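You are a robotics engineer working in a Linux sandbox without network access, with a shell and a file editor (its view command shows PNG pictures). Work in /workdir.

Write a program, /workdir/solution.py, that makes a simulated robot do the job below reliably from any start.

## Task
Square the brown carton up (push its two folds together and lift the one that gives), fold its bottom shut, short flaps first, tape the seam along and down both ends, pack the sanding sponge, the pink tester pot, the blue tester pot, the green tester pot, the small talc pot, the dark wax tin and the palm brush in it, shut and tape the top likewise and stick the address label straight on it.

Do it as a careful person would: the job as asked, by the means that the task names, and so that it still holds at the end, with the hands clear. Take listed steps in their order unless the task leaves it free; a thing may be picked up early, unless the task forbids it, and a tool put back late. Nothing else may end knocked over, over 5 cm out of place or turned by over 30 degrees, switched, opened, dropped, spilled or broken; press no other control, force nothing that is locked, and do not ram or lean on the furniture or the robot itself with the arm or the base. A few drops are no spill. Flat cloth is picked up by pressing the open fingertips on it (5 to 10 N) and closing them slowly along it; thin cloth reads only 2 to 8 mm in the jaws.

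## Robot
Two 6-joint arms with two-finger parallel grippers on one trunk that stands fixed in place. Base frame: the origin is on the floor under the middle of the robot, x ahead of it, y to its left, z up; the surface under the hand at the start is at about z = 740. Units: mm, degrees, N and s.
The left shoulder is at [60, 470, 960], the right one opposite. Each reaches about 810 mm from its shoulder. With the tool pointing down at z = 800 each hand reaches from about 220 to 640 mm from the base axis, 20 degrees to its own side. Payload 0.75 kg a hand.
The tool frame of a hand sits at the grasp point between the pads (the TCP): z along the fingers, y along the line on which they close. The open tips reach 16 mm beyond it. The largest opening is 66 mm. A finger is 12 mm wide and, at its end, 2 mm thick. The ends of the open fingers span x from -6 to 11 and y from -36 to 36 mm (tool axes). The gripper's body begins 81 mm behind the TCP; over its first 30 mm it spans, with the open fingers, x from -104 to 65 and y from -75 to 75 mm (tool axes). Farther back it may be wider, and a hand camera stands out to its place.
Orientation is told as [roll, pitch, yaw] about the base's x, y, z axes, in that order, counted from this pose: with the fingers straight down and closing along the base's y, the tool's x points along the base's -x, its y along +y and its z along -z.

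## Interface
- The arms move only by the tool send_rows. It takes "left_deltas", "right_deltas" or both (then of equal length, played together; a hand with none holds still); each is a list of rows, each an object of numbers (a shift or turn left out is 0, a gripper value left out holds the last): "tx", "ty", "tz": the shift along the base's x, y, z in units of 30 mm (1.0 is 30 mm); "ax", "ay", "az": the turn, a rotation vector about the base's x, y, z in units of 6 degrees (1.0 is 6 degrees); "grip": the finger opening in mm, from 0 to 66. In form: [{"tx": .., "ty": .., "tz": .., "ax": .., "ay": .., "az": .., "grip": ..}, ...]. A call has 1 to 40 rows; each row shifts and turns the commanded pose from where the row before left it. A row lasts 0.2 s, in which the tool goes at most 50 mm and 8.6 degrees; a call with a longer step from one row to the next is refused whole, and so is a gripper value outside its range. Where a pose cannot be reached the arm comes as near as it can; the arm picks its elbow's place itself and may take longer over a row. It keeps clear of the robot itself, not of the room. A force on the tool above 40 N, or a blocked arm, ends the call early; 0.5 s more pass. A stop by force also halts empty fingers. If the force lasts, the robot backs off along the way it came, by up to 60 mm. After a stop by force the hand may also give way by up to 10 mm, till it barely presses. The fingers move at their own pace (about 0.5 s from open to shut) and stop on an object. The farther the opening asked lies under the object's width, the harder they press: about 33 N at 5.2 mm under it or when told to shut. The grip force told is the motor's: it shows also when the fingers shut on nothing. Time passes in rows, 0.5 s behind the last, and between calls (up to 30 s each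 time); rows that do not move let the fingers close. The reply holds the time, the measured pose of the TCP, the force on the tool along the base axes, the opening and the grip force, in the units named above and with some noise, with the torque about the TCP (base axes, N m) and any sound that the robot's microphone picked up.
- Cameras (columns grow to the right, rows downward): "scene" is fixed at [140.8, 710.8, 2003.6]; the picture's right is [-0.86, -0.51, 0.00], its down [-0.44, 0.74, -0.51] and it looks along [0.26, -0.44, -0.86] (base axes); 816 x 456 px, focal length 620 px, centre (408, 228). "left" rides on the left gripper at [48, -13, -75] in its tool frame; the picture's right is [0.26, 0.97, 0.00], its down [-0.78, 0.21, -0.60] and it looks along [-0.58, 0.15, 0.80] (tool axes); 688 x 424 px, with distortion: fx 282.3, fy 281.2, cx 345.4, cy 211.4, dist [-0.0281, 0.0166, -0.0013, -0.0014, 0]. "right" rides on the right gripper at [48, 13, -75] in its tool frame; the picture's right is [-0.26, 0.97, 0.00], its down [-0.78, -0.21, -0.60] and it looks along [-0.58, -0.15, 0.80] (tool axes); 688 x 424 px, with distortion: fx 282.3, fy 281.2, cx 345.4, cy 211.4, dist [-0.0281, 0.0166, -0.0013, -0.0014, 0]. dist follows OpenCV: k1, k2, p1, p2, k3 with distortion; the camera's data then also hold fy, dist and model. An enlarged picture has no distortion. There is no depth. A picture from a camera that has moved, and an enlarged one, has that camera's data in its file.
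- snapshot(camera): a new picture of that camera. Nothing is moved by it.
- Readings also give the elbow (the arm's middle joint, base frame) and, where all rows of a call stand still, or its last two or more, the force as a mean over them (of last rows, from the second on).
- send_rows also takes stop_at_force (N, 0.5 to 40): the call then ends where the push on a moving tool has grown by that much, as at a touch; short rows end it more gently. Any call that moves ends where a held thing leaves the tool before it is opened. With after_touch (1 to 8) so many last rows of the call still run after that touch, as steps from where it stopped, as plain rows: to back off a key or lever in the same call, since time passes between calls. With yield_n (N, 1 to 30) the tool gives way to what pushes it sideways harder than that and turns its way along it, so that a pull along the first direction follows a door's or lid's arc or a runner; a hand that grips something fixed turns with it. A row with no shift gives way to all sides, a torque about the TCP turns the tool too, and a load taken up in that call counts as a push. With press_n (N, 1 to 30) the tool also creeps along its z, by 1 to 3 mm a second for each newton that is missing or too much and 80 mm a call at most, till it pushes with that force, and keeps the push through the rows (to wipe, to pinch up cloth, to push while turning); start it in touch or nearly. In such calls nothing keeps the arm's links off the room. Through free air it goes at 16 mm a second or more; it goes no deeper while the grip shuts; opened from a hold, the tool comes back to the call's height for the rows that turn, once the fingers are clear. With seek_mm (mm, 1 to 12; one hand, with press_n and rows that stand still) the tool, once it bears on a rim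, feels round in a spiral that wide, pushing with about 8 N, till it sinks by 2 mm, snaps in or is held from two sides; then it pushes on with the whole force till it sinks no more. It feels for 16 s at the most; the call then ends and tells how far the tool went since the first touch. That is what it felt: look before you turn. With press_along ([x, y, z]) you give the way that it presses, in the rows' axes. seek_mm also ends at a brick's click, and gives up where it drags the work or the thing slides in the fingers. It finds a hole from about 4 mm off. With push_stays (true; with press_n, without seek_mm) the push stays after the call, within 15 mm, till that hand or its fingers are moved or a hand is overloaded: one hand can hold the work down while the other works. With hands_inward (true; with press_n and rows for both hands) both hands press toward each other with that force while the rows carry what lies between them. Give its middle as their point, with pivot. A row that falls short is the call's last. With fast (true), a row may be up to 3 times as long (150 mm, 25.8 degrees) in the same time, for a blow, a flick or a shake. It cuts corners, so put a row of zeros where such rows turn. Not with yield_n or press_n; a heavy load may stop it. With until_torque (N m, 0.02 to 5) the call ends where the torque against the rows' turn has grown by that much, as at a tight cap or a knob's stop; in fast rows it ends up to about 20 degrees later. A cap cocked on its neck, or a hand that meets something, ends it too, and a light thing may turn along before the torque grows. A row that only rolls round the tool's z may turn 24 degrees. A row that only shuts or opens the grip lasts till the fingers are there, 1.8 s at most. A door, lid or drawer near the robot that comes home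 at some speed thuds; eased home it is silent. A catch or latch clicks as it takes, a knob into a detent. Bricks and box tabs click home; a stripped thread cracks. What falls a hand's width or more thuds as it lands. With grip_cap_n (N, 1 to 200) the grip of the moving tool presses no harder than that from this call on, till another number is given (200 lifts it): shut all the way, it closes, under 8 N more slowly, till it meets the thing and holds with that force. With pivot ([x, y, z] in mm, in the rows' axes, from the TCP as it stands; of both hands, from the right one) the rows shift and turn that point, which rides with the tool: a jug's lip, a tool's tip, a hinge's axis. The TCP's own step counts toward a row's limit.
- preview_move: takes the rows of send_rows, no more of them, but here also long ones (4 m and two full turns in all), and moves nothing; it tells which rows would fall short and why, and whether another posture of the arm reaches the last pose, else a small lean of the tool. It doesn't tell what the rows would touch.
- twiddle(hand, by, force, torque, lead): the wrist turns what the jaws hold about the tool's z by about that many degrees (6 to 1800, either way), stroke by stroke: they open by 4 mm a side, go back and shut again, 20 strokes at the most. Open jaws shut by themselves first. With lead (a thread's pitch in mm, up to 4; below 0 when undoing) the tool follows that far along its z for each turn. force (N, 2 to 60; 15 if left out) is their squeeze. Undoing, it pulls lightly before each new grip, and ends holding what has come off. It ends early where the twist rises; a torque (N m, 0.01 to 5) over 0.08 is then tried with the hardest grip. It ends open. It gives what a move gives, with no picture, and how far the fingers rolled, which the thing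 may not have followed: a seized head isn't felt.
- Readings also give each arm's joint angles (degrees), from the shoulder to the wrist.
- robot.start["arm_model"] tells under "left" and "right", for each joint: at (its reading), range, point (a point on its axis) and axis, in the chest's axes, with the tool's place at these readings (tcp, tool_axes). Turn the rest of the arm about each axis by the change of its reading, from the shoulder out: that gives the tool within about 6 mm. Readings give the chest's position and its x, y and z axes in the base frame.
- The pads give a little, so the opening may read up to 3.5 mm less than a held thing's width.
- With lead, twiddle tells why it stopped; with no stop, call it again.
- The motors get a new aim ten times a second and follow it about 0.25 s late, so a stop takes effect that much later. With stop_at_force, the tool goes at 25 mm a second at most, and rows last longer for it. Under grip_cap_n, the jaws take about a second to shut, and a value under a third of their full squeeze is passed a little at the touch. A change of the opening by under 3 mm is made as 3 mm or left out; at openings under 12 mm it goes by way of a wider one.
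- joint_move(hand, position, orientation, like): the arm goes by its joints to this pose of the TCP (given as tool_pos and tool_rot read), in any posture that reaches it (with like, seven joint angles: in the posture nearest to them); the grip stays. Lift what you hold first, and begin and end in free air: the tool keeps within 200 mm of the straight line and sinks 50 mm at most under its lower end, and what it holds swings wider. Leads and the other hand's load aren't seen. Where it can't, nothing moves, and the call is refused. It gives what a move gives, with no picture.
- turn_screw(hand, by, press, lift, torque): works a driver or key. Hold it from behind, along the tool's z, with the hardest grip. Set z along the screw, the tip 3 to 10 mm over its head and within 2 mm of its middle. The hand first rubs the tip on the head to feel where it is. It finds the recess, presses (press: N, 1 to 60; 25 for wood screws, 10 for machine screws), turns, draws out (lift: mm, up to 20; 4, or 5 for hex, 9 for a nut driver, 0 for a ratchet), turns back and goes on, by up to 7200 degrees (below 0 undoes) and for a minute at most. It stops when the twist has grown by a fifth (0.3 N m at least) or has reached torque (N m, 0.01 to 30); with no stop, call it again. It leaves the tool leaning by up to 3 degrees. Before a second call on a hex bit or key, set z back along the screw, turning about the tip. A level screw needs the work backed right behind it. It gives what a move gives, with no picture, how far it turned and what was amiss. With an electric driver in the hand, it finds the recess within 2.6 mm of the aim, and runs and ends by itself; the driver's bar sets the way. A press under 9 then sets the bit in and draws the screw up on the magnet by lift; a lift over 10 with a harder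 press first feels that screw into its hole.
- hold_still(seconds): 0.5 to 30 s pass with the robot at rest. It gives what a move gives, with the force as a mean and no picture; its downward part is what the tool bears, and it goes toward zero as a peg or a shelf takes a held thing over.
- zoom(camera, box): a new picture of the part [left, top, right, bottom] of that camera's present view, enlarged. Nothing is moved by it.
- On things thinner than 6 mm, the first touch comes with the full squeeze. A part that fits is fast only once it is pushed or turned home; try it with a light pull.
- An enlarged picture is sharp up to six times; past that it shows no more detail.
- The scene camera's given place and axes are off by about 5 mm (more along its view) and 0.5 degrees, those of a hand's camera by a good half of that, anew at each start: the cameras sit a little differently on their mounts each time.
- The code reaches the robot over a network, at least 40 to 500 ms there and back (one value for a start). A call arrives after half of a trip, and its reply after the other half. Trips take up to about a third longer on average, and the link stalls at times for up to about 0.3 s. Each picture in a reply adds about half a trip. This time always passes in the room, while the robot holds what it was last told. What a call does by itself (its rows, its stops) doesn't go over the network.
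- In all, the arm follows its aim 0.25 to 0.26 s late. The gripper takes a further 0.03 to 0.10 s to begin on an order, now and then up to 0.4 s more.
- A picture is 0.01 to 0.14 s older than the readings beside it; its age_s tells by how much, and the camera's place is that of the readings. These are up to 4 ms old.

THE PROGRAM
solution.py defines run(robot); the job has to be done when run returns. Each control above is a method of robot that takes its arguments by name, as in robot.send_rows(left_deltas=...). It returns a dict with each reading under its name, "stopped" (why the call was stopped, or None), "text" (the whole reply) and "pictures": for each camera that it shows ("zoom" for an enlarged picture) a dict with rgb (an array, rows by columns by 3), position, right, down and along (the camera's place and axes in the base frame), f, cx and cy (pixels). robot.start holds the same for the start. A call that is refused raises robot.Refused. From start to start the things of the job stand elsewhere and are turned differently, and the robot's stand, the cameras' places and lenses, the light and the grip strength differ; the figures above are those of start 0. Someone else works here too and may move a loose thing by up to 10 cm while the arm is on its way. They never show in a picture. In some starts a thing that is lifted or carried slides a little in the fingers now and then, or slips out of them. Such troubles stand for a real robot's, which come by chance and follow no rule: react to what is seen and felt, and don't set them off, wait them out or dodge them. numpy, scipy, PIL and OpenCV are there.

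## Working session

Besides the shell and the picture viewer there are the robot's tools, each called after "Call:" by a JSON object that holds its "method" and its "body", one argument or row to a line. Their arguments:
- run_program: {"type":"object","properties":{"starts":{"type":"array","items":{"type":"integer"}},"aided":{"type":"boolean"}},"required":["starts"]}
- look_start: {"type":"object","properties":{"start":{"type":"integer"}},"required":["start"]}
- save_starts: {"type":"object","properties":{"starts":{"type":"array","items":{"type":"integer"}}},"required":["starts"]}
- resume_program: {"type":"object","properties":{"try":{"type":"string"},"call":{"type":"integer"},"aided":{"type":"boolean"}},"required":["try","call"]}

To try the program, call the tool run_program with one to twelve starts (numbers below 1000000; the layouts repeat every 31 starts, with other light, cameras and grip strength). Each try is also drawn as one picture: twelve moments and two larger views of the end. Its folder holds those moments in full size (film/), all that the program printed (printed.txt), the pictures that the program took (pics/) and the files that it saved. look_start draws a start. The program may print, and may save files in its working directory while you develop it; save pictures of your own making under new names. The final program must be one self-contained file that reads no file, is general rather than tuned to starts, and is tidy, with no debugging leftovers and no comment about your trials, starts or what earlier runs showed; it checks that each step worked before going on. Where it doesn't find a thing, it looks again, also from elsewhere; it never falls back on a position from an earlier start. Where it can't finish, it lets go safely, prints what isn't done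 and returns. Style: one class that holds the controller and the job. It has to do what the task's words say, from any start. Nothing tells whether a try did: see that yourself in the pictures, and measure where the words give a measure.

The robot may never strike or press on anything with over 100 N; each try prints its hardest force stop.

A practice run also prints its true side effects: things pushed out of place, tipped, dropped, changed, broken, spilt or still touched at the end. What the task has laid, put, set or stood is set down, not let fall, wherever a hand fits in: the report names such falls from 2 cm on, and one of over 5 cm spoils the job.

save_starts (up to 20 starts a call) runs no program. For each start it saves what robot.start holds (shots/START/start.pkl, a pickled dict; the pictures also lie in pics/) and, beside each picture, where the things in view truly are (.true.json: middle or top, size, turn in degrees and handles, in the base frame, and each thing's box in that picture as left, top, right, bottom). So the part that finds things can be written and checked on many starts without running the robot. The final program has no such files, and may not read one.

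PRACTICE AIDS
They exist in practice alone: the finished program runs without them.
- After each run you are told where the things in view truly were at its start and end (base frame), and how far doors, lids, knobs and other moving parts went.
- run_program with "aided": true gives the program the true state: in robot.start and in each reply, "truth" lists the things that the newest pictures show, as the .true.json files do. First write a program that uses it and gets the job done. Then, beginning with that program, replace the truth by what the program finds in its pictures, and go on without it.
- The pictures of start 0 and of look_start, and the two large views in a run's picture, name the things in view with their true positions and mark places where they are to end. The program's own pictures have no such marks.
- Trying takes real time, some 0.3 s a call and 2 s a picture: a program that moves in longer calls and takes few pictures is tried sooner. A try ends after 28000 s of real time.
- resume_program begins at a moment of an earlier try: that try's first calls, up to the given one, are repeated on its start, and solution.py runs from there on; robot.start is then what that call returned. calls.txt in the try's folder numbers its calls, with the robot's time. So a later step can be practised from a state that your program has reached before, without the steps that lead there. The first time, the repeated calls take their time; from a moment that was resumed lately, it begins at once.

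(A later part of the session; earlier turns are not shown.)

View /workdir/tmp/m.png

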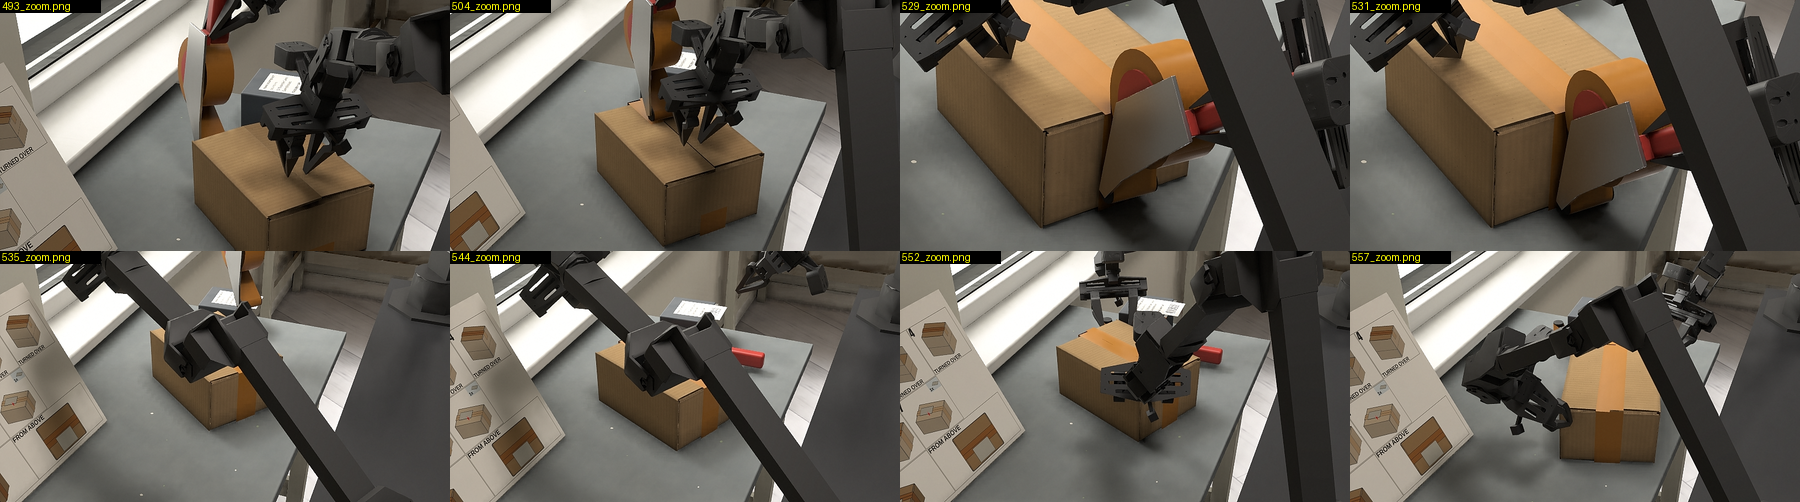

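```bash
cd /workdir; wc -l src/*.py dev/*.py; cat src/a_geometry.py src/b_poses.py
```

```text
  178 src/a_geometry.py
  119 src/b_poses.py
  177 src/m_motion.py
  148 src/p_fold.py
  107 src/q_tape.py
   43 src/r_turn.py
  105 src/s_pack.py
    1 dev/L.py
   72 dev/aid.py
   26 dev/an1.py
   32 dev/an2.py
   13 dev/cal1.py
   56 dev/cal2.py
    8 dev/e.py
   28 dev/e1.py
   18 dev/fake.py
   13 dev/gun.py
   39 dev/kin.py
   29 dev/lay.py
   62 dev/lib0.py
  167 dev/lib1.py
   21 dev/mont.py
   85 dev/ops.py
   14 dev/ortho.py
   51 dev/sq.py
 1612 total
"""Squares up a flat carton, tapes its bottom, packs it, tapes its top and labels it.

Units are mm, degrees and N, in the base frame. A hand's pose is (fingertip position, axes).
The carton's frame lies in its middle: u along the seam, v across it, w from bottom to top.
"""
from collections import namedtuple

import cv2
import numpy as np
from scipy.spatial.transform import Rotation

EX, EY, EZ = np.eye(3)
HANDS = ("left", "right")
SIDE = {"left": -1.0, "right": 1.0}
OTHER = {"left": "right", "right": "left"}
DOWN = np.diag([-1.0, 1.0, -1.0])
TABLE = 740.0

# The arms: sizes, joint ranges, and how the soft joints sag, stick and give (degrees, N m/rad).
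SHOULDER = {"left": np.array([60.0, 470.0, 960.0]), "right": np.array([60.0, -470.0, 960.0])}
UPPER_ARM, FOREARM, HAND, TIP, CRANK = 305.9, 300.0, 216.0, 16.0, 11.25
LOWEST = np.array([-175.0, -104.0, 20.0, -175.0, -105.0, -175.0])
HIGHEST = np.array([175.0, 70.0, 178.0, 175.0, 126.0, 175.0])
SAG = np.array([0.0, -0.9, -0.55, 0.0, 0.13, 0.05])
PLAY = np.array([0.11, 0.66, 0.44, 0.2, 0.24, 0.26])
STIFFNESS = np.array([80.0, 235.0, 280.0, 60.0, 200.0, 40.0])


def cos_sin(degrees):
    return np.cos(np.radians(degrees)), np.sin(np.radians(degrees))


def norm(vector):
    return float(np.linalg.norm(vector))


def unit(vector):
    return np.asarray(vector, float) / norm(vector)


def wrap(degrees, period=360.0):
    return (degrees + period / 2) % period - period / 2


def turn(vector):
    """The rotation with this rotation vector (degrees)."""
    return cv2.Rodrigues(np.radians(np.asarray(vector, float)))[0]


def turn_vector(rotation):
    return np.degrees(Rotation.from_matrix(rotation).as_rotvec())


def about_y(degrees):
    c, s = cos_sin(degrees)
    return np.array([[c, 0, s], [0, 1, 0], [-s, 0, c]])


def about_z(degrees):
    c, s = cos_sin(degrees)
    return np.array([[c, -s, 0], [s, c, 0], [0, 0, 1]])


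def heading(degrees):
    return np.array([*cos_sin(degrees), 0.0])


def bearing(vector):
    return float(np.degrees(np.arctan2(vector[1], vector[0])))


def at_height(point, z):
    return np.array([point[0], point[1], z], float)


def axes(z, x):
    """Axes whose z is given and whose x is as near to the given one as can be."""
    z = unit(z)
    x = unit(x - z * (x @ z))
    return np.column_stack([x, np.cross(z, x), z])


def leaning(toward, degrees):
    """Fingers that point down and, by so many degrees, toward a level direction."""
    c, s = cos_sin(degrees)
    return -EZ * c + toward * s


def shifted(pose, by):
    return (pose[0] + by, *pose[1:])


def shifted_way(way, by):
    return {hand: shifted(pose, by) for hand, pose in way.items()}


def backed(pose, distance):
    return shifted(pose, -pose[1][:, 2] * distance)


def chain(hand, q):
    """Fingertip, tool axes, elbow, wrist and the six joint axes at the angles q."""
    s = SIDE[hand]
    base = about_z(s * q[0])
    elbow = SHOULDER[hand] + base @ about_y(q[1] + CRANK)[:, 2] * UPPER_ARM
    forearm = base @ about_y(q[1] + q[2])
    wrist = elbow + forearm[:, 2] * FOREARM
    rolled = forearm @ about_z(s * q[3])
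    tool = rolled @ about_y(q[4]) @ about_z(s * q[5])
    joints = np.array([s * EZ, base[:, 1], base[:, 1], s * forearm[:, 2], rolled[:, 1], s * tool[:, 2]])
    return wrist + tool[:, 2] * HAND, tool, elbow, wrist, joints


def forward(hand, q):
    return chain(hand, q)[:2]


def joint_torques(hand, q, force, point=None):
    """What the joints bear (N m) when the tool pushes with this force at its tip or at a point."""
    tip, _, elbow, wrist, joints = chain(hand, q)
    levers = (tip if point is None else point) - np.array([SHOULDER[hand]] * 2 + [elbow] + [wrist] * 3)
    return np.sum(joints * np.cross(levers, force), axis=1) / 1000


def postures(hand, pose):
    """The two sets of joint angles for a pose; out of reach, those of the stretched arm."""
    s = SIDE[hand]
    wrist = pose[0] - pose[1][:, 2] * HAND - SHOULDER[hand]
    swivel = bearing(wrist)
    bend = np.arccos(np.clip((wrist @ wrist - UPPER_ARM**2 - FOREARM**2) / (2 * UPPER_ARM * FOREARM), -1, 0.995))
    lift = np.arctan2(norm(wrist[:2]), wrist[2]) - np.arctan2(FOREARM * np.sin(bend), UPPER_ARM + FOREARM * np.cos(bend))
    lift, bend = np.degrees(lift), np.degrees(bend)
    rest = (about_z(swivel) @ about_y(lift + bend)).T @ pose[1]
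    pitch = np.degrees(np.arccos(np.clip(rest[2, 2], -1, 1)))
    roll, spin = bearing(rest[:, 2]), bearing([-rest[2, 0], rest[2, 1]])
    arm = [s * swivel, lift - CRANK, bend + CRANK]
    return [np.array(arm + [s * roll, pitch, s * spin]),
            np.array(arm + [wrap(s * roll + 180), -pitch, wrap(s * spin + 180)])]


def inverse(hand, pose, near):
    """The joint angles for a pose that lie nearest to the given ones."""
    both = postures(hand, pose)
    for q in both:
        q[[3, 5]] = near[[3, 5]] + wrap(q[[3, 5]] - near[[3, 5]])
    return min(both, key=lambda q: np.abs(q - near).sum())


def margin(q):
    """Degrees to the nearest end of a joint's range."""
    return float(np.minimum(q - LOWEST, HIGHEST - q).min())


def reach(hand, pose):
    return max(margin(q) for q in postures(hand, pose))


def between(a, b, share):
    """The pose (with its force) part of the way from a to b."""
    return (a[0] + (b[0] - a[0]) * share, turn(turn_vector(b[1] @ a[1].T) * share) @ a[1], a[2] + (b[2] - a[2]) * share)


def margin_along(hand, q, poses):
    """The least margin on the straight way through poses, begun at the angles q."""
    least = margin(q)
    for a, b in zip(poses, poses[1:]):
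        for share in (0.25, 0.5, 0.75, 1.0):
            q = inverse(hand, between((*a[:2], 0.0), (*b[:2], 0.0), share), q)
            least = min(least, margin(q))
    return least


def row_between(a, b):
    """The row that takes the command from one fingertip pose to another."""
    shift = ((b[0] - b[1][:, 2] * TIP) - (a[0] - a[1][:, 2] * TIP)) / 30
    spin = turn_vector(b[1] @ a[1].T) / 6
    return np.concatenate([shift, spin])



# The carton: half its length and width, its flaps, and the height of its rim bottom up and upright.
HALF_LENGTH, HALF_WIDTH, HALF_HEIGHT, FLAP = 120.0, 85.0, 55.5, 85.0
RIM_INVERTED, RIM_UPRIGHT = 936.5, 854.5
CORNER = np.array([HALF_LENGTH + 3, HALF_WIDTH + 3])

# Balls that cover a hand (x, y, z from the fingertip, radius), and the robot's deck as a block.
HAND_BALLS = np.array([(0, -33, -6, 6), (0, 33, -6, 6), (0, -38, -40, 13), (0, 38, -40, 13), (0, -40, -75, 20), (0, 40, -75, 20),
                       (0, -55, -112, 22), (0, 55, -112, 22), (0, 0, -115, 28), (52, 0, -100, 24), (-72, 0, -138, 32),
                       (0, 0, -165, 45), (0, 0, -216, 45)], float)
DECK = (np.array([-135.0, 0.0, 593.0]), np.eye(3), np.array([300.0, 800.0, 300.0]))


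def arm_balls(hand, q, carried=()):
    """Centres and radii of balls that cover forearm, hand and what it carries."""
    tip, tool, elbow, wrist, _ = chain(hand, q)
    balls = np.vstack([HAND_BALLS, *carried])
    forearm = [wrist + (elbow - wrist) * share for share in (0.2, 0.4, 0.6, 0.8, 1.0)]
    return np.vstack([tip + balls[:, :3] @ tool.T, forearm]), np.concatenate([balls[:, 3], [40.0] * 5])


def block_distance(points, block):
    centre, frame, half = block
    beyond = np.abs((points - centre) @ frame) - half
    return np.linalg.norm(np.maximum(beyond, 0), axis=1) + np.minimum(beyond.max(axis=1), 0)


def level_axes(yaw):
    return heading(yaw), heading(yaw + 90)


def tilted(along, across, lean_along, lean_across, camera):
    """Axes of a hand whose jaws close across, with its body leant along and across by so many degrees."""
    upright = axes(leaning(-along, lean_along), camera * along)
    return turn(np.cross(EZ, across) * lean_across) @ upright


def stand_grip(centre, yaw, tipped, tilt=32.0, splay=0.0, back=0.0, depth=36.0):
    """Both hands on the short flaps that face the robot, the lying carton being tipped up so far."""
    u, v = level_axes(yaw)
    body = turn(-u * tipped)
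    fingers = leaning(v, 90 - tilt)
    poses = {}
    for hand in HANDS:
        flap = about_z(SIDE[hand] * splay)
        tip = SIDE[hand] * 122 * u - 52 * v + 5 * EZ + flap @ (-(FLAP - depth) * v - fingers * back)
        poses[hand] = (centre + body @ tip, body @ flap @ axes(fingers, -EZ))
    return poses


def short_flap_grip(rim, yaw, hand, fold, lean, radius=50.0):
    """A hand that holds the short flap on its side from above, folded inward so far."""
    u, v = level_axes(yaw)
    flap = turn(-v * SIDE[hand] * fold)
    hinge = rim + SIDE[hand] * HALF_LENGTH * u - 3.5 * EZ
    return hinge + flap @ (EZ * radius + SIDE[hand] * 2 * u), flap @ axes(leaning(-v, lean), -v)


def on_flap(hinge, inward, fold, radius, off=5.0):
    """The point so far off the outer face of a flap."""
    c, s = cos_sin(fold)
    return hinge + inward * (radius * s - off * c) + EZ * (radius * c + off * s)


def flap_force(inward, fold, radius):
    """The push that folds a long flap so far."""
    c, s = cos_sin(fold)
    return (inward * c - EZ * s) * (100 + 7.5 * fold) / radius


def by_finger(point, frame, outward, opening=66.0):
    """The pose at which the fingertip that lies toward outward is at the point."""
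    across = frame[:, 1] * np.sign(frame[:, 1] @ outward)
    return point - across * opening / 2, frame


def corner_pinch(middle, turned, roll, tilt, force=0.0, off=0.0):
    """Both hands with two opposite corners between their open fingers, on a line through the middle that is turned so far."""
    line = heading(turned)
    poses = {}
    for hand in HANDS:
        inward = -SIDE[hand] * line
        frame = turn(np.cross(EZ, inward) * tilt) @ turn(line * roll) @ axes(inward, EZ)
        poses[hand] = (middle - inward * (norm(CORNER) - 22 + off), frame, inward * force)
    return poses


def gun_axes(travel, lean):
    """The tape gun on its roller, with its handle leant so far toward where it travels."""
    c, s = cos_sin(lean)
    return np.column_stack([-EZ * c - travel * s, -travel * c + EZ * s, np.cross(EZ, travel)])


# The tape gun's frame lies in its roller: x away from the handle, y toward the roll, z up as it lies.
GUN_HOLD = (np.array([-176.0, 33.0, -22.0]), axes(np.array([np.sin(0.7), 0, -np.cos(0.7)]), EX))
GUN_WEIGHT = (4.0, np.array([-120.0, 50.0, 0.0]))
GUN_BALLS = np.array([(0, 0, 0, 28), (-50, 25, 0, 35), (-107, 60, 0, 62), (-220, 33, 0, 18), (-285, 33, 0, 18)], float)
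ROLLER, ROLLER_HEIGHT = 12.5, 765.0


def viewing(hand, eye, target, side):
    """The pose at which a hand's camera, on the given side of the hand, sees the target above the fingers."""
    sight = np.array([-0.30, -0.07 * SIDE[hand], 1.0])
    frame = axes(target - eye, side) @ axes(sight, EX).T
    return eye - frame @ np.array([48.0, 13.0 * SIDE[hand], -75.0 - TIP]), frame


# The goods: width and height, and how each goes in. The tall ones stay in the middle, clear of the short flaps' arcs.
# place and entry are (u, v); camera is the hand camera's bearing from u; the hand leans toward it and tilts toward the middle.
Good = namedtuple("Good", "width height place entry camera lean tilt")
GOODS = {"sanding sponge": Good(50.0, 25.0, (87, -34), (66, -32), 90, 12, 27),
         "pink tester pot": Good(44.0, 44.0, (20, -55), (20, -38), 180, 15, 20),
         "blue tester pot": Good(44.0, 44.0, (20, 55), (20, 38), 180, 15, 20),
         "green tester pot": Good(44.0, 44.0, (20, 0), (-26, 0), 180, 12, 0),
         "small talc pot": Good(52.0, 44.0, (-21, -30), (-30, -30), 180, 6, 12),
         "dark wax tin": Good(54.0, 26.0, (85, 50), (80, 44), 0, -29, 24),
         "palm brush": Good(38.0, 43.0, (-19, 31), (-32, 31), 180, 6, 12)}
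FLOOR, BITE, SPONGE_OFFSET = 747.0, 19.0, 24.0
```

```bash
cd /workdir; cat src/m_motion.py src/p_fold.py
```

```text
class CartonPacker:
    """Controller and job."""

    def __init__(self, robot):
        self.robot = robot
        self.reading = robot.start
        self.offsets = {hand: np.zeros(6) for hand in HANDS}
        self.way = {hand: np.zeros(6) for hand in HANDS}
        self.load = {hand: None for hand in HANDS}
        self.lever = {hand: np.zeros(3) for hand in HANDS}
        self.carried = {hand: [] for hand in HANDS}
        self.blocks = {"deck": DECK, "table": (np.array([500.0, 0.0, 600.0]), np.eye(3), np.array([600.0, 900.0, 200.0]))}
        self.goal, self.force, self.aim, self.sounds = {}, {}, {}, []
        for hand in HANDS:
            self.adopt(hand)

    # ---- Readings and motion ----

    def read_angles(self, hand):
        tool = Rotation.from_euler("xyz", self.reading[hand + "_tool_rot"], degrees=True).as_matrix() @ DOWN
        tip = np.array(self.reading[hand + "_tool_pos"]) + tool[:, 2] * TIP
        told = np.delete(np.array(self.reading[hand + "_joint angles"], float), 2)
        exact = inverse(hand, (tip, tool), told)
        return exact if np.abs(exact - told).max() < 0.3 else told

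    def angles(self, hand):
        return self.read_angles(hand) + self.offsets[hand]

    def pose(self, hand):
        return forward(hand, self.angles(hand))

    def planned(self, hand):
        return forward(hand, self.goal[hand])

    def gap(self, hand):
        return self.reading[hand + "_finger_gap"]

    def command(self, hand):
        """The pose to ask for so that the soft arm comes to rest at its goal, pushing as wanted."""
        q = self.goal[hand]
        tip, tool = forward(hand, q)
        torque = joint_torques(hand, q, self.force[hand], tip + tool @ self.lever[hand])
        if self.load[hand] is not None:
            weight, place = self.load[hand]
            torque += joint_torques(hand, q, EZ * weight, tip + tool @ place)
        return forward(hand, q - self.offsets[hand] + SAG + PLAY * self.way[hand] + np.degrees(torque / STIFFNESS))

    def adopt(self, hand):
        """Takes the place where the arm stands as its goal."""
        self.goal[hand], self.force[hand] = self.angles(hand), np.zeros(3)
        self.aim[hand] = self.command(hand)

    def send(self, rows, grips=None, **options):
        """Plays rows (six numbers each) for one hand or both; tells whether they ran through."""
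        count = len(next(iter(rows.values())))
        for first in range(0, count, 40):
            deltas = {}
            for hand, own in rows.items():
                part = [dict(zip(("tx", "ty", "tz", "ax", "ay", "az"), map(float, row))) for row in own[first:first + 40]]
                if grips and hand in grips and first == 0:
                    part[0]["grip"] = float(grips[hand])
                deltas[hand + "_deltas"] = part
            self.reading = self.robot.send_rows(**deltas, **options)
            for line in self.reading["text"].splitlines():
                if line.startswith("heard:"):
                    self.sounds += line[6:].replace(",", " ").split()
            if self.reading["stopped"]:
                for hand in rows:
                    self.adopt(hand)
                return False
        return True

    def follow(self, steps, grips=None, rest=0, **options):
        """Leads the arms through steps, each {hand: (joint angles, force)}."""
        hands = [hand for hand in HANDS if hand in steps[0]]
        rows = {hand: [] for hand in hands}
        for step in steps:
            new = {}
            for hand in hands:
                q, self.force[hand] = step[hand]
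                self.way[hand] = np.clip(self.way[hand] + (q - self.goal[hand]) / 0.3, -1, 1)
                self.goal[hand] = q
                aim = self.command(hand)
                new[hand], self.aim[hand] = row_between(self.aim[hand], aim), aim
            parts = int(max(max(norm(row[:3]) / 1.6, norm(row[3:]) / 1.4) for row in new.values())) + 1
            for hand in hands:
                rows[hand] += [new[hand] / parts] * parts
        for hand in hands:
            rows[hand] += [np.zeros(6)] * rest
        return self.send(rows, grips, **options)

    def move(self, *ways, step=25.0, grips=None, rest=0, **options):
        """Moves in straight lines through ways, each {hand: (tip, axes[, force to push with])}."""
        hands = [hand for hand in HANDS if any(hand in way for way in ways)]
        here = {hand: (*self.planned(hand), self.force[hand]) for hand in hands}
        q = {hand: self.goal[hand] for hand in hands}
        steps = []
        for way in ways:
            there = {hand: (*way[hand], np.zeros(3))[:3] if hand in way else here[hand] for hand in hands}
            count = max(max(norm(there[hand][0] - here[hand][0]) / step, norm(there[hand][2] - here[hand][2]) / 4,
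                            norm(turn_vector(there[hand][1] @ here[hand][1].T)) / min(7.0, 2 + step / 5)) for hand in hands)
            count = int(count) + 1
            for k in range(1, count + 1):
                steps.append({})
                for hand in hands:
                    pose = between(here[hand], there[hand], k / count)
                    q[hand] = inverse(hand, pose, q[hand])
                    steps[-1][hand] = (q[hand], pose[2])
            here = there
        return self.follow(steps, grips, rest, **options)

    def shift(self, step=25.0, **by):
        return self.move({hand: shifted(self.planned(hand), vector) for hand, vector in by.items()}, step=step)

    def settle(self, *hands, tries=2, within=2.0):
        """Takes out what free arms still miss their goals by."""
        for _ in range(tries):
            rows = {hand: row_between(self.pose(hand), self.planned(hand)) for hand in hands}
            rows = {hand: row for hand, row in rows.items()
                    if norm(self.pose(hand)[0] - self.planned(hand)[0]) > within or norm(row[3:]) * 6 > 1.0}
            if not rows:
                return
            parts = int(max(max(norm(row[:3]), norm(row[3:])) for row in rows.values())) + 1
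            self.send({hand: [row / parts] * parts for hand, row in rows.items()})

    def grip(self, cap=200, **openings):
        self.send({hand: [np.zeros(6)] * 3 for hand in openings}, openings, grip_cap_n=cap)

    def touch(self, hand, direction, depth, force=7.0):
        """Feels its way along a direction; tells whether it met something."""
        return not self.move({hand: shifted(self.planned(hand), direction * depth)}, step=4, stop_at_force=force)

    def glide(self, *targets, grips=None):
        """Takes the arms straight through their joints' space to each of these sets of angles."""
        here, steps = {hand: self.goal[hand] for hand in targets[0]}, []
        for there in targets:
            count = int(max(np.abs(there[hand] - here[hand]).max() for hand in there) / 6) + 1
            steps += [{hand: (here[hand] + (there[hand] - here[hand]) * k / count, np.zeros(3)) for hand in there}
                      for k in range(1, count + 1)]
            here = there
        return self.follow(steps, grips)

    def clearance(self, angles, *unheeded):
        """How far the arms, at these angles, keep from the things around and from each other."""
        balls = {hand: arm_balls(hand, angles.get(hand, self.goal[hand]), self.carried[hand]) for hand in HANDS}
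        (left, left_radii), (right, right_radii) = balls.values()
        least = (np.linalg.norm(left[:, None] - right, axis=2) - left_radii[:, None] - right_radii).min()
        for hand in angles:
            centres, radii = balls[hand]
            least = min(least, *((block_distance(centres, block) - radii).min() for name, block in self.blocks.items()
                                 if name not in unheeded))
        return least

    def swing(self, poses, grips=None, then=()):
        """Takes the hands through free air to poses, by a detour if need be, in postures that suit the ways to come."""
        start = {hand: self.goal[hand] for hand in poses}
        end = {hand: postures(hand, pose)[0] for hand, pose in poses.items()}

        def aside(angles, lift, pull):
            moved = {}
            for hand, q in angles.items():
                tip, tool = forward(hand, q)
                home = unit(at_height(SHOULDER[hand] + 200 * EX - tip, 0) + EY * SIDE[OTHER[hand]])
                moved[hand] = np.clip(inverse(hand, (tip + lift * EZ + pull * home, tool), q), LOWEST + 2, HIGHEST - 2)
            return moved

        def room(route):
            return min(self.clearance({hand: a[hand] + (b[hand] - a[hand]) * share for hand in a})
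                       for a, b in zip([start] + route, route) for share in np.linspace(0.1, 1, 10))

        wanted = min(20.0, self.clearance(start) - 3, self.clearance(end) - 3)
        routes = [[end]] + [[aside(start, lift, pull), aside(end, lift, pull), end]
                            for lift, pull in ((50, 0), (50, 70), (110, 40), (20, 150), (110, 140), (180, 100), (180, 220))]
        route = next((route for route in routes if room(route) >= wanted), None) or max(routes, key=room)
        self.glide(*route, grips=grips)
        self.settle(*poses)

    # ---- Squaring up and standing ----

    def square_up(self, centre, yaw):
        """Pushes the two folds together, lifts the one that gives and bends the walls past square."""
        u, v = level_axes(yaw)
        line = at_height(centre, TABLE) - 30 * v
        frames = {"left": axes(leaning(u, 18), u), "right": axes(leaning(-u, 5), -v)}
        spots = {"left": line - 140 * u, "right": line + 308 * u}
        self.swing({hand: (spots[hand] + 100 * EZ, frames[hand]) for hand in HANDS}, dict.fromkeys(HANDS, 0))
        self.move({hand: (spots[hand] + 22 * EZ, frames[hand]) for hand in HANDS}, step=15)
        self.settle(*HANDS)
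        folds = {}
        for hand, along in (("left", -124), ("right", 292)):
            self.touch(hand, -EZ, 40)
            folds[hand] = at_height(line + along * u, self.pose(hand)[0][2])

        def push(force, angle=0, lean=(18, 0), slide=0, lift=0):
            c, s = cos_sin(angle)
            left = folds["left"] + u * slide
            right = folds["right"] + u * (170 * (c - 1) + slide) + EZ * 170 * s
            squeeze = unit(right - left) * force
            return {"left": (left, axes(leaning(u, lean[0]), u) @ about_z(lean[1]), squeeze),
                    "right": (right, frames["right"], EZ * lift - squeeze)}

        self.move(push(0), push(8), step=8, rest=2)
        for force in (12, 16, 20, 24, 27, 30, 33):
            self.move(push(force, lift=8), rest=4)
            self.rep(force)
            if self.pose("right")[0][2] - folds["right"][2] > 18:
                break
        self.move(push(14, 14), push(10, 22, slide=5), push(7, 35, (22, 0), 20), push(5, 50, (32, 90), 45), step=8)

        def bend(angle, levelled, lean):
            c, s = cos_sin(angle)
            tip = turn(v * np.degrees(np.arctan2(170 * s, 240 + 170 * c)) * levelled)
            left, right = tip @ (-240 * u), tip @ (170 * (c * u + s * EZ))
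            middle = line + u * (110 - (left + right) @ u / 2)
            return {"left": (middle + left - 2 * u + 2 * EZ, axes(leaning(u, lean), -v), 2 * u),
                    "right": (middle + right - 4 * EZ, axes(leaning(-u, 10), -v), -2 * u)}

        for args in ((60, .5, 35), (75, .8, 38), (90, 1, 40), (105, 1, 45), (120, 1, 50), (135, 1, 55)):
            self.move(bend(*args), step=10, rest=1)
        self.move(bend(135, 1, 55), rest=20); self.see('over')
        self.move(*(bend(*args) for args in ((120, .9, 55), (105, .6, 55), (95, .3, 55), (85, .1, 50), (75, 0, 50), (60, 0, 50))), step=10)
        self.shift(left=-30 * u + 5 * EZ, right=40 * u + 50 * EZ)
        self.shift(left=-20 * u + 130 * EZ, right=20 * u + 30 * EZ)

    def stand(self, centre, yaw, spot):
        """Takes the lying carton by the short flaps that face the robot and stands it on its other end."""
        ways = []
        for tipped in range(0, 91, 15):
            share = tipped / 90
            c, s = cos_sin(tipped)
            middle = at_height(centre + (spot - centre) * share, TABLE + 140 * s + 88 * c + 25)
            ways.append(stand_grip(middle, yaw + (-90 - yaw) * share, tipped, splay=20 * share))
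        before, holding = stand_grip(centre, yaw, 0, back=65), stand_grip(centre, yaw, 0)
        above = {hand: shifted(pose, 50 * EZ) for hand, pose in stand_grip(centre, yaw, 0, 50, back=90).items()}
        self.swing(above, dict.fromkeys(HANDS, 56), then=[before, holding, *ways])
        self.move(before)
        self.settle(*HANDS)
        self.move(holding, step=12)
        self.settle(*HANDS, tries=1)
        self.grip(left=0, right=0); self.see('held')
        self.move(*ways, step=15)
        self.settle(*HANDS)
        self.move({hand: shifted(self.planned(hand), -45 * EZ) for hand in HANDS}, step=4, stop_at_force=8)
        self.grip(left=30, right=30)
        middle = at_height(spot, 880)
        self.move(stand_grip(middle, -90, 90, 22, 5), stand_grip(middle, -90, 90, 7, 5, depth=-25), step=15, grips=dict.fromkeys(HANDS, 40))

    # ---- Folding ----

    def crease_short_flaps(self, rim, yaw, spot):
        """Takes the carton by its short flaps to a spot and starts the crease of each."""
        def hold(hand, fold, at=spot, turned=-90.0, radius=50.0):
            return {hand: short_flap_grip(at, turned, hand, fold, -20, radius)}

        def both(fold, *args):
            return {**hold("left", fold, *args), **hold("right", fold, *args)}

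        self.swing(both(-10, rim, yaw, 115), dict.fromkeys(HANDS, 56))
        self.move(both(-3, rim, yaw), step=12)
        self.settle(*HANDS, tries=1)
        self.grip(left=0, right=0); self.see('held')
        self.move(*(both(-3, rim + (spot - rim) * share + 5 * EZ, yaw + (-90 - yaw) * share) for share in (0, 0.5, 1)), both(-3), step=15)
        self.move({**hold("left", 15), **hold("right", -14)}, hold("left", 30), hold("left", 42), hold("left", 18), step=10)
        self.grip(left=30)
        self.move(hold("left", 18, radius=110), shifted_way(hold("left", -20, radius=110), 30 * EZ + 40 * EY), step=20); self.see('left')
        self.move(*(hold("right", fold) for fold in (0, 15, 30, 42, 18)), step=10)
        self.grip(right=30)
        self.move(hold("right", 18, radius=110), shifted_way(hold("right", -20, radius=110), 30 * EZ - 40 * EY), step=20); self.see('right')

    def tuck_short_flaps(self, rim, yaw, splay):
        """Bends both short flaps so far in that they spring back no higher than level."""
        u, _ = level_axes(yaw)

        def push(fold, lean, off=6.0, lift=0.0):
            return {hand: (on_flap(rim + SIDE[hand] * HALF_LENGTH * u + (lift - 3.5) * EZ, -SIDE[hand] * u, fold, 62, off),
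                           axes(leaning(-SIDE[hand] * u, lean), -SIDE[hand] * u)) for hand in HANDS}

        bends = [push(*args) for args in ((15, 35), (30, 33), (50, 30), (70, 30), (90, 30), (110, 25), (125, 18), (140, 10), (150, 5), (158, 0))]
        self.swing(push(-splay, 35, 50, 75), dict.fromkeys(HANDS, 40), then=bends)
        self.move(push(-splay, 35, 50, 20), push(-splay, 35, 24), step=15)
        self.settle(*HANDS); self.see('ready')
        self.move(*bends[:3], step=8); self.see('50')
        self.move(*bends[3:], step=8)
        self.reading = self.robot.hold_still(seconds=25); self.see('in')
        self.move(*bends[-2:3:-1], push(70, 30, 25), push(50, 30, 25, 60), step=15); self.see('rest')

    def shut_long_flaps(self, rim, yaw, spot, new_yaw, splay):
        """Carries the carton by its long flaps, folds them, and leaves the left hand on both across the seam."""
        def hold(at, turned, radius=32.0, out=0.0):
            u, v = level_axes(turned)
            return {"left": (at + (HALF_WIDTH + out) * v - 45 * u + radius * EZ, tilted(-u, v, 20, 0, 1)),
                    "right": (at - (HALF_WIDTH + out) * v + 58 * u + (radius + 15) * EZ, tilted(u, v, 20, 0, -1))}

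        carrying = [hold(rim + (spot - rim) * share + 2 * EZ, yaw + (new_yaw - yaw) * share) for share in np.linspace(0, 1, 7)]
        self.swing(hold(rim, yaw, 110, 1.4 * splay), dict.fromkeys(HANDS, 56), then=carrying)
        self.move(hold(rim, yaw, 60, 1.2 * splay), hold(rim, yaw, 32, 0.6 * splay), step=12)
        self.settle(*HANDS, tries=1)
        self.grip(left=0, right=0); self.see('held')
        self.move(hold(rim, yaw), *carrying, hold(spot, new_yaw), step=15)
        self.settle(*HANDS, tries=1); self.see('carried')
        u, v = level_axes(new_yaw)
        holding = self.planned("left")

        def near(fold, radius=70.0, off=3.0, effort=1.0):
            push = flap_force(v, fold, radius) * effort
            return {"right": (on_flap(spot - HALF_WIDTH * v + 20 * u, v, fold, radius, off), tilted(u, v, 25, -17, -1), push),
                    "left": (*holding, -v * (push @ v))}

        def far(fold, lean, radius, opening, effort=1.0):
            point = on_flap(spot + HALF_WIDTH * v - 45 * u, -v, fold, radius, 3)
            return {"left": (*by_finger(point, tilted(-u, v, 20, -lean, 1), v, opening), flap_force(-v, fold, radius) * effort)}

        self.grip(right=40)
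        self.move(near(0, 105, 0, 0), near(0, 105, 30 + splay, 0), near(0, 70, 20 + splay, 0), step=15)
        self.grip(right=0)
        self.settle("right")
        self.move(*(near(fold) for fold in (0, 15, 30, 45, 60, 75, 90)), step=8)
        self.move({"right": (*self.planned("right"), -18 * EZ)}, rest=2); self.see('pressed'); self.rep('')
        self.move(far(20, 20, 32, 6, 0), far(35, 35, 32, 6, 0), step=8); self.see('creased')
        self.grip(left=28)
        self.move(far(25, 20, 70, 28, 0), step=12); self.see('opened')
        self.move(*(far(fold, lean, 71, 28) for fold, lean in ((40, 15), (55, 10), (72, 5), (90, 0))), step=8)
        self.move({"left": (*self.planned("left"), -24 * EZ), "right": self.planned("right")}, rest=2)
        self.shift(right=80 * EZ + 30 * u - 40 * v); self.see('shut'); self.rep('')
```

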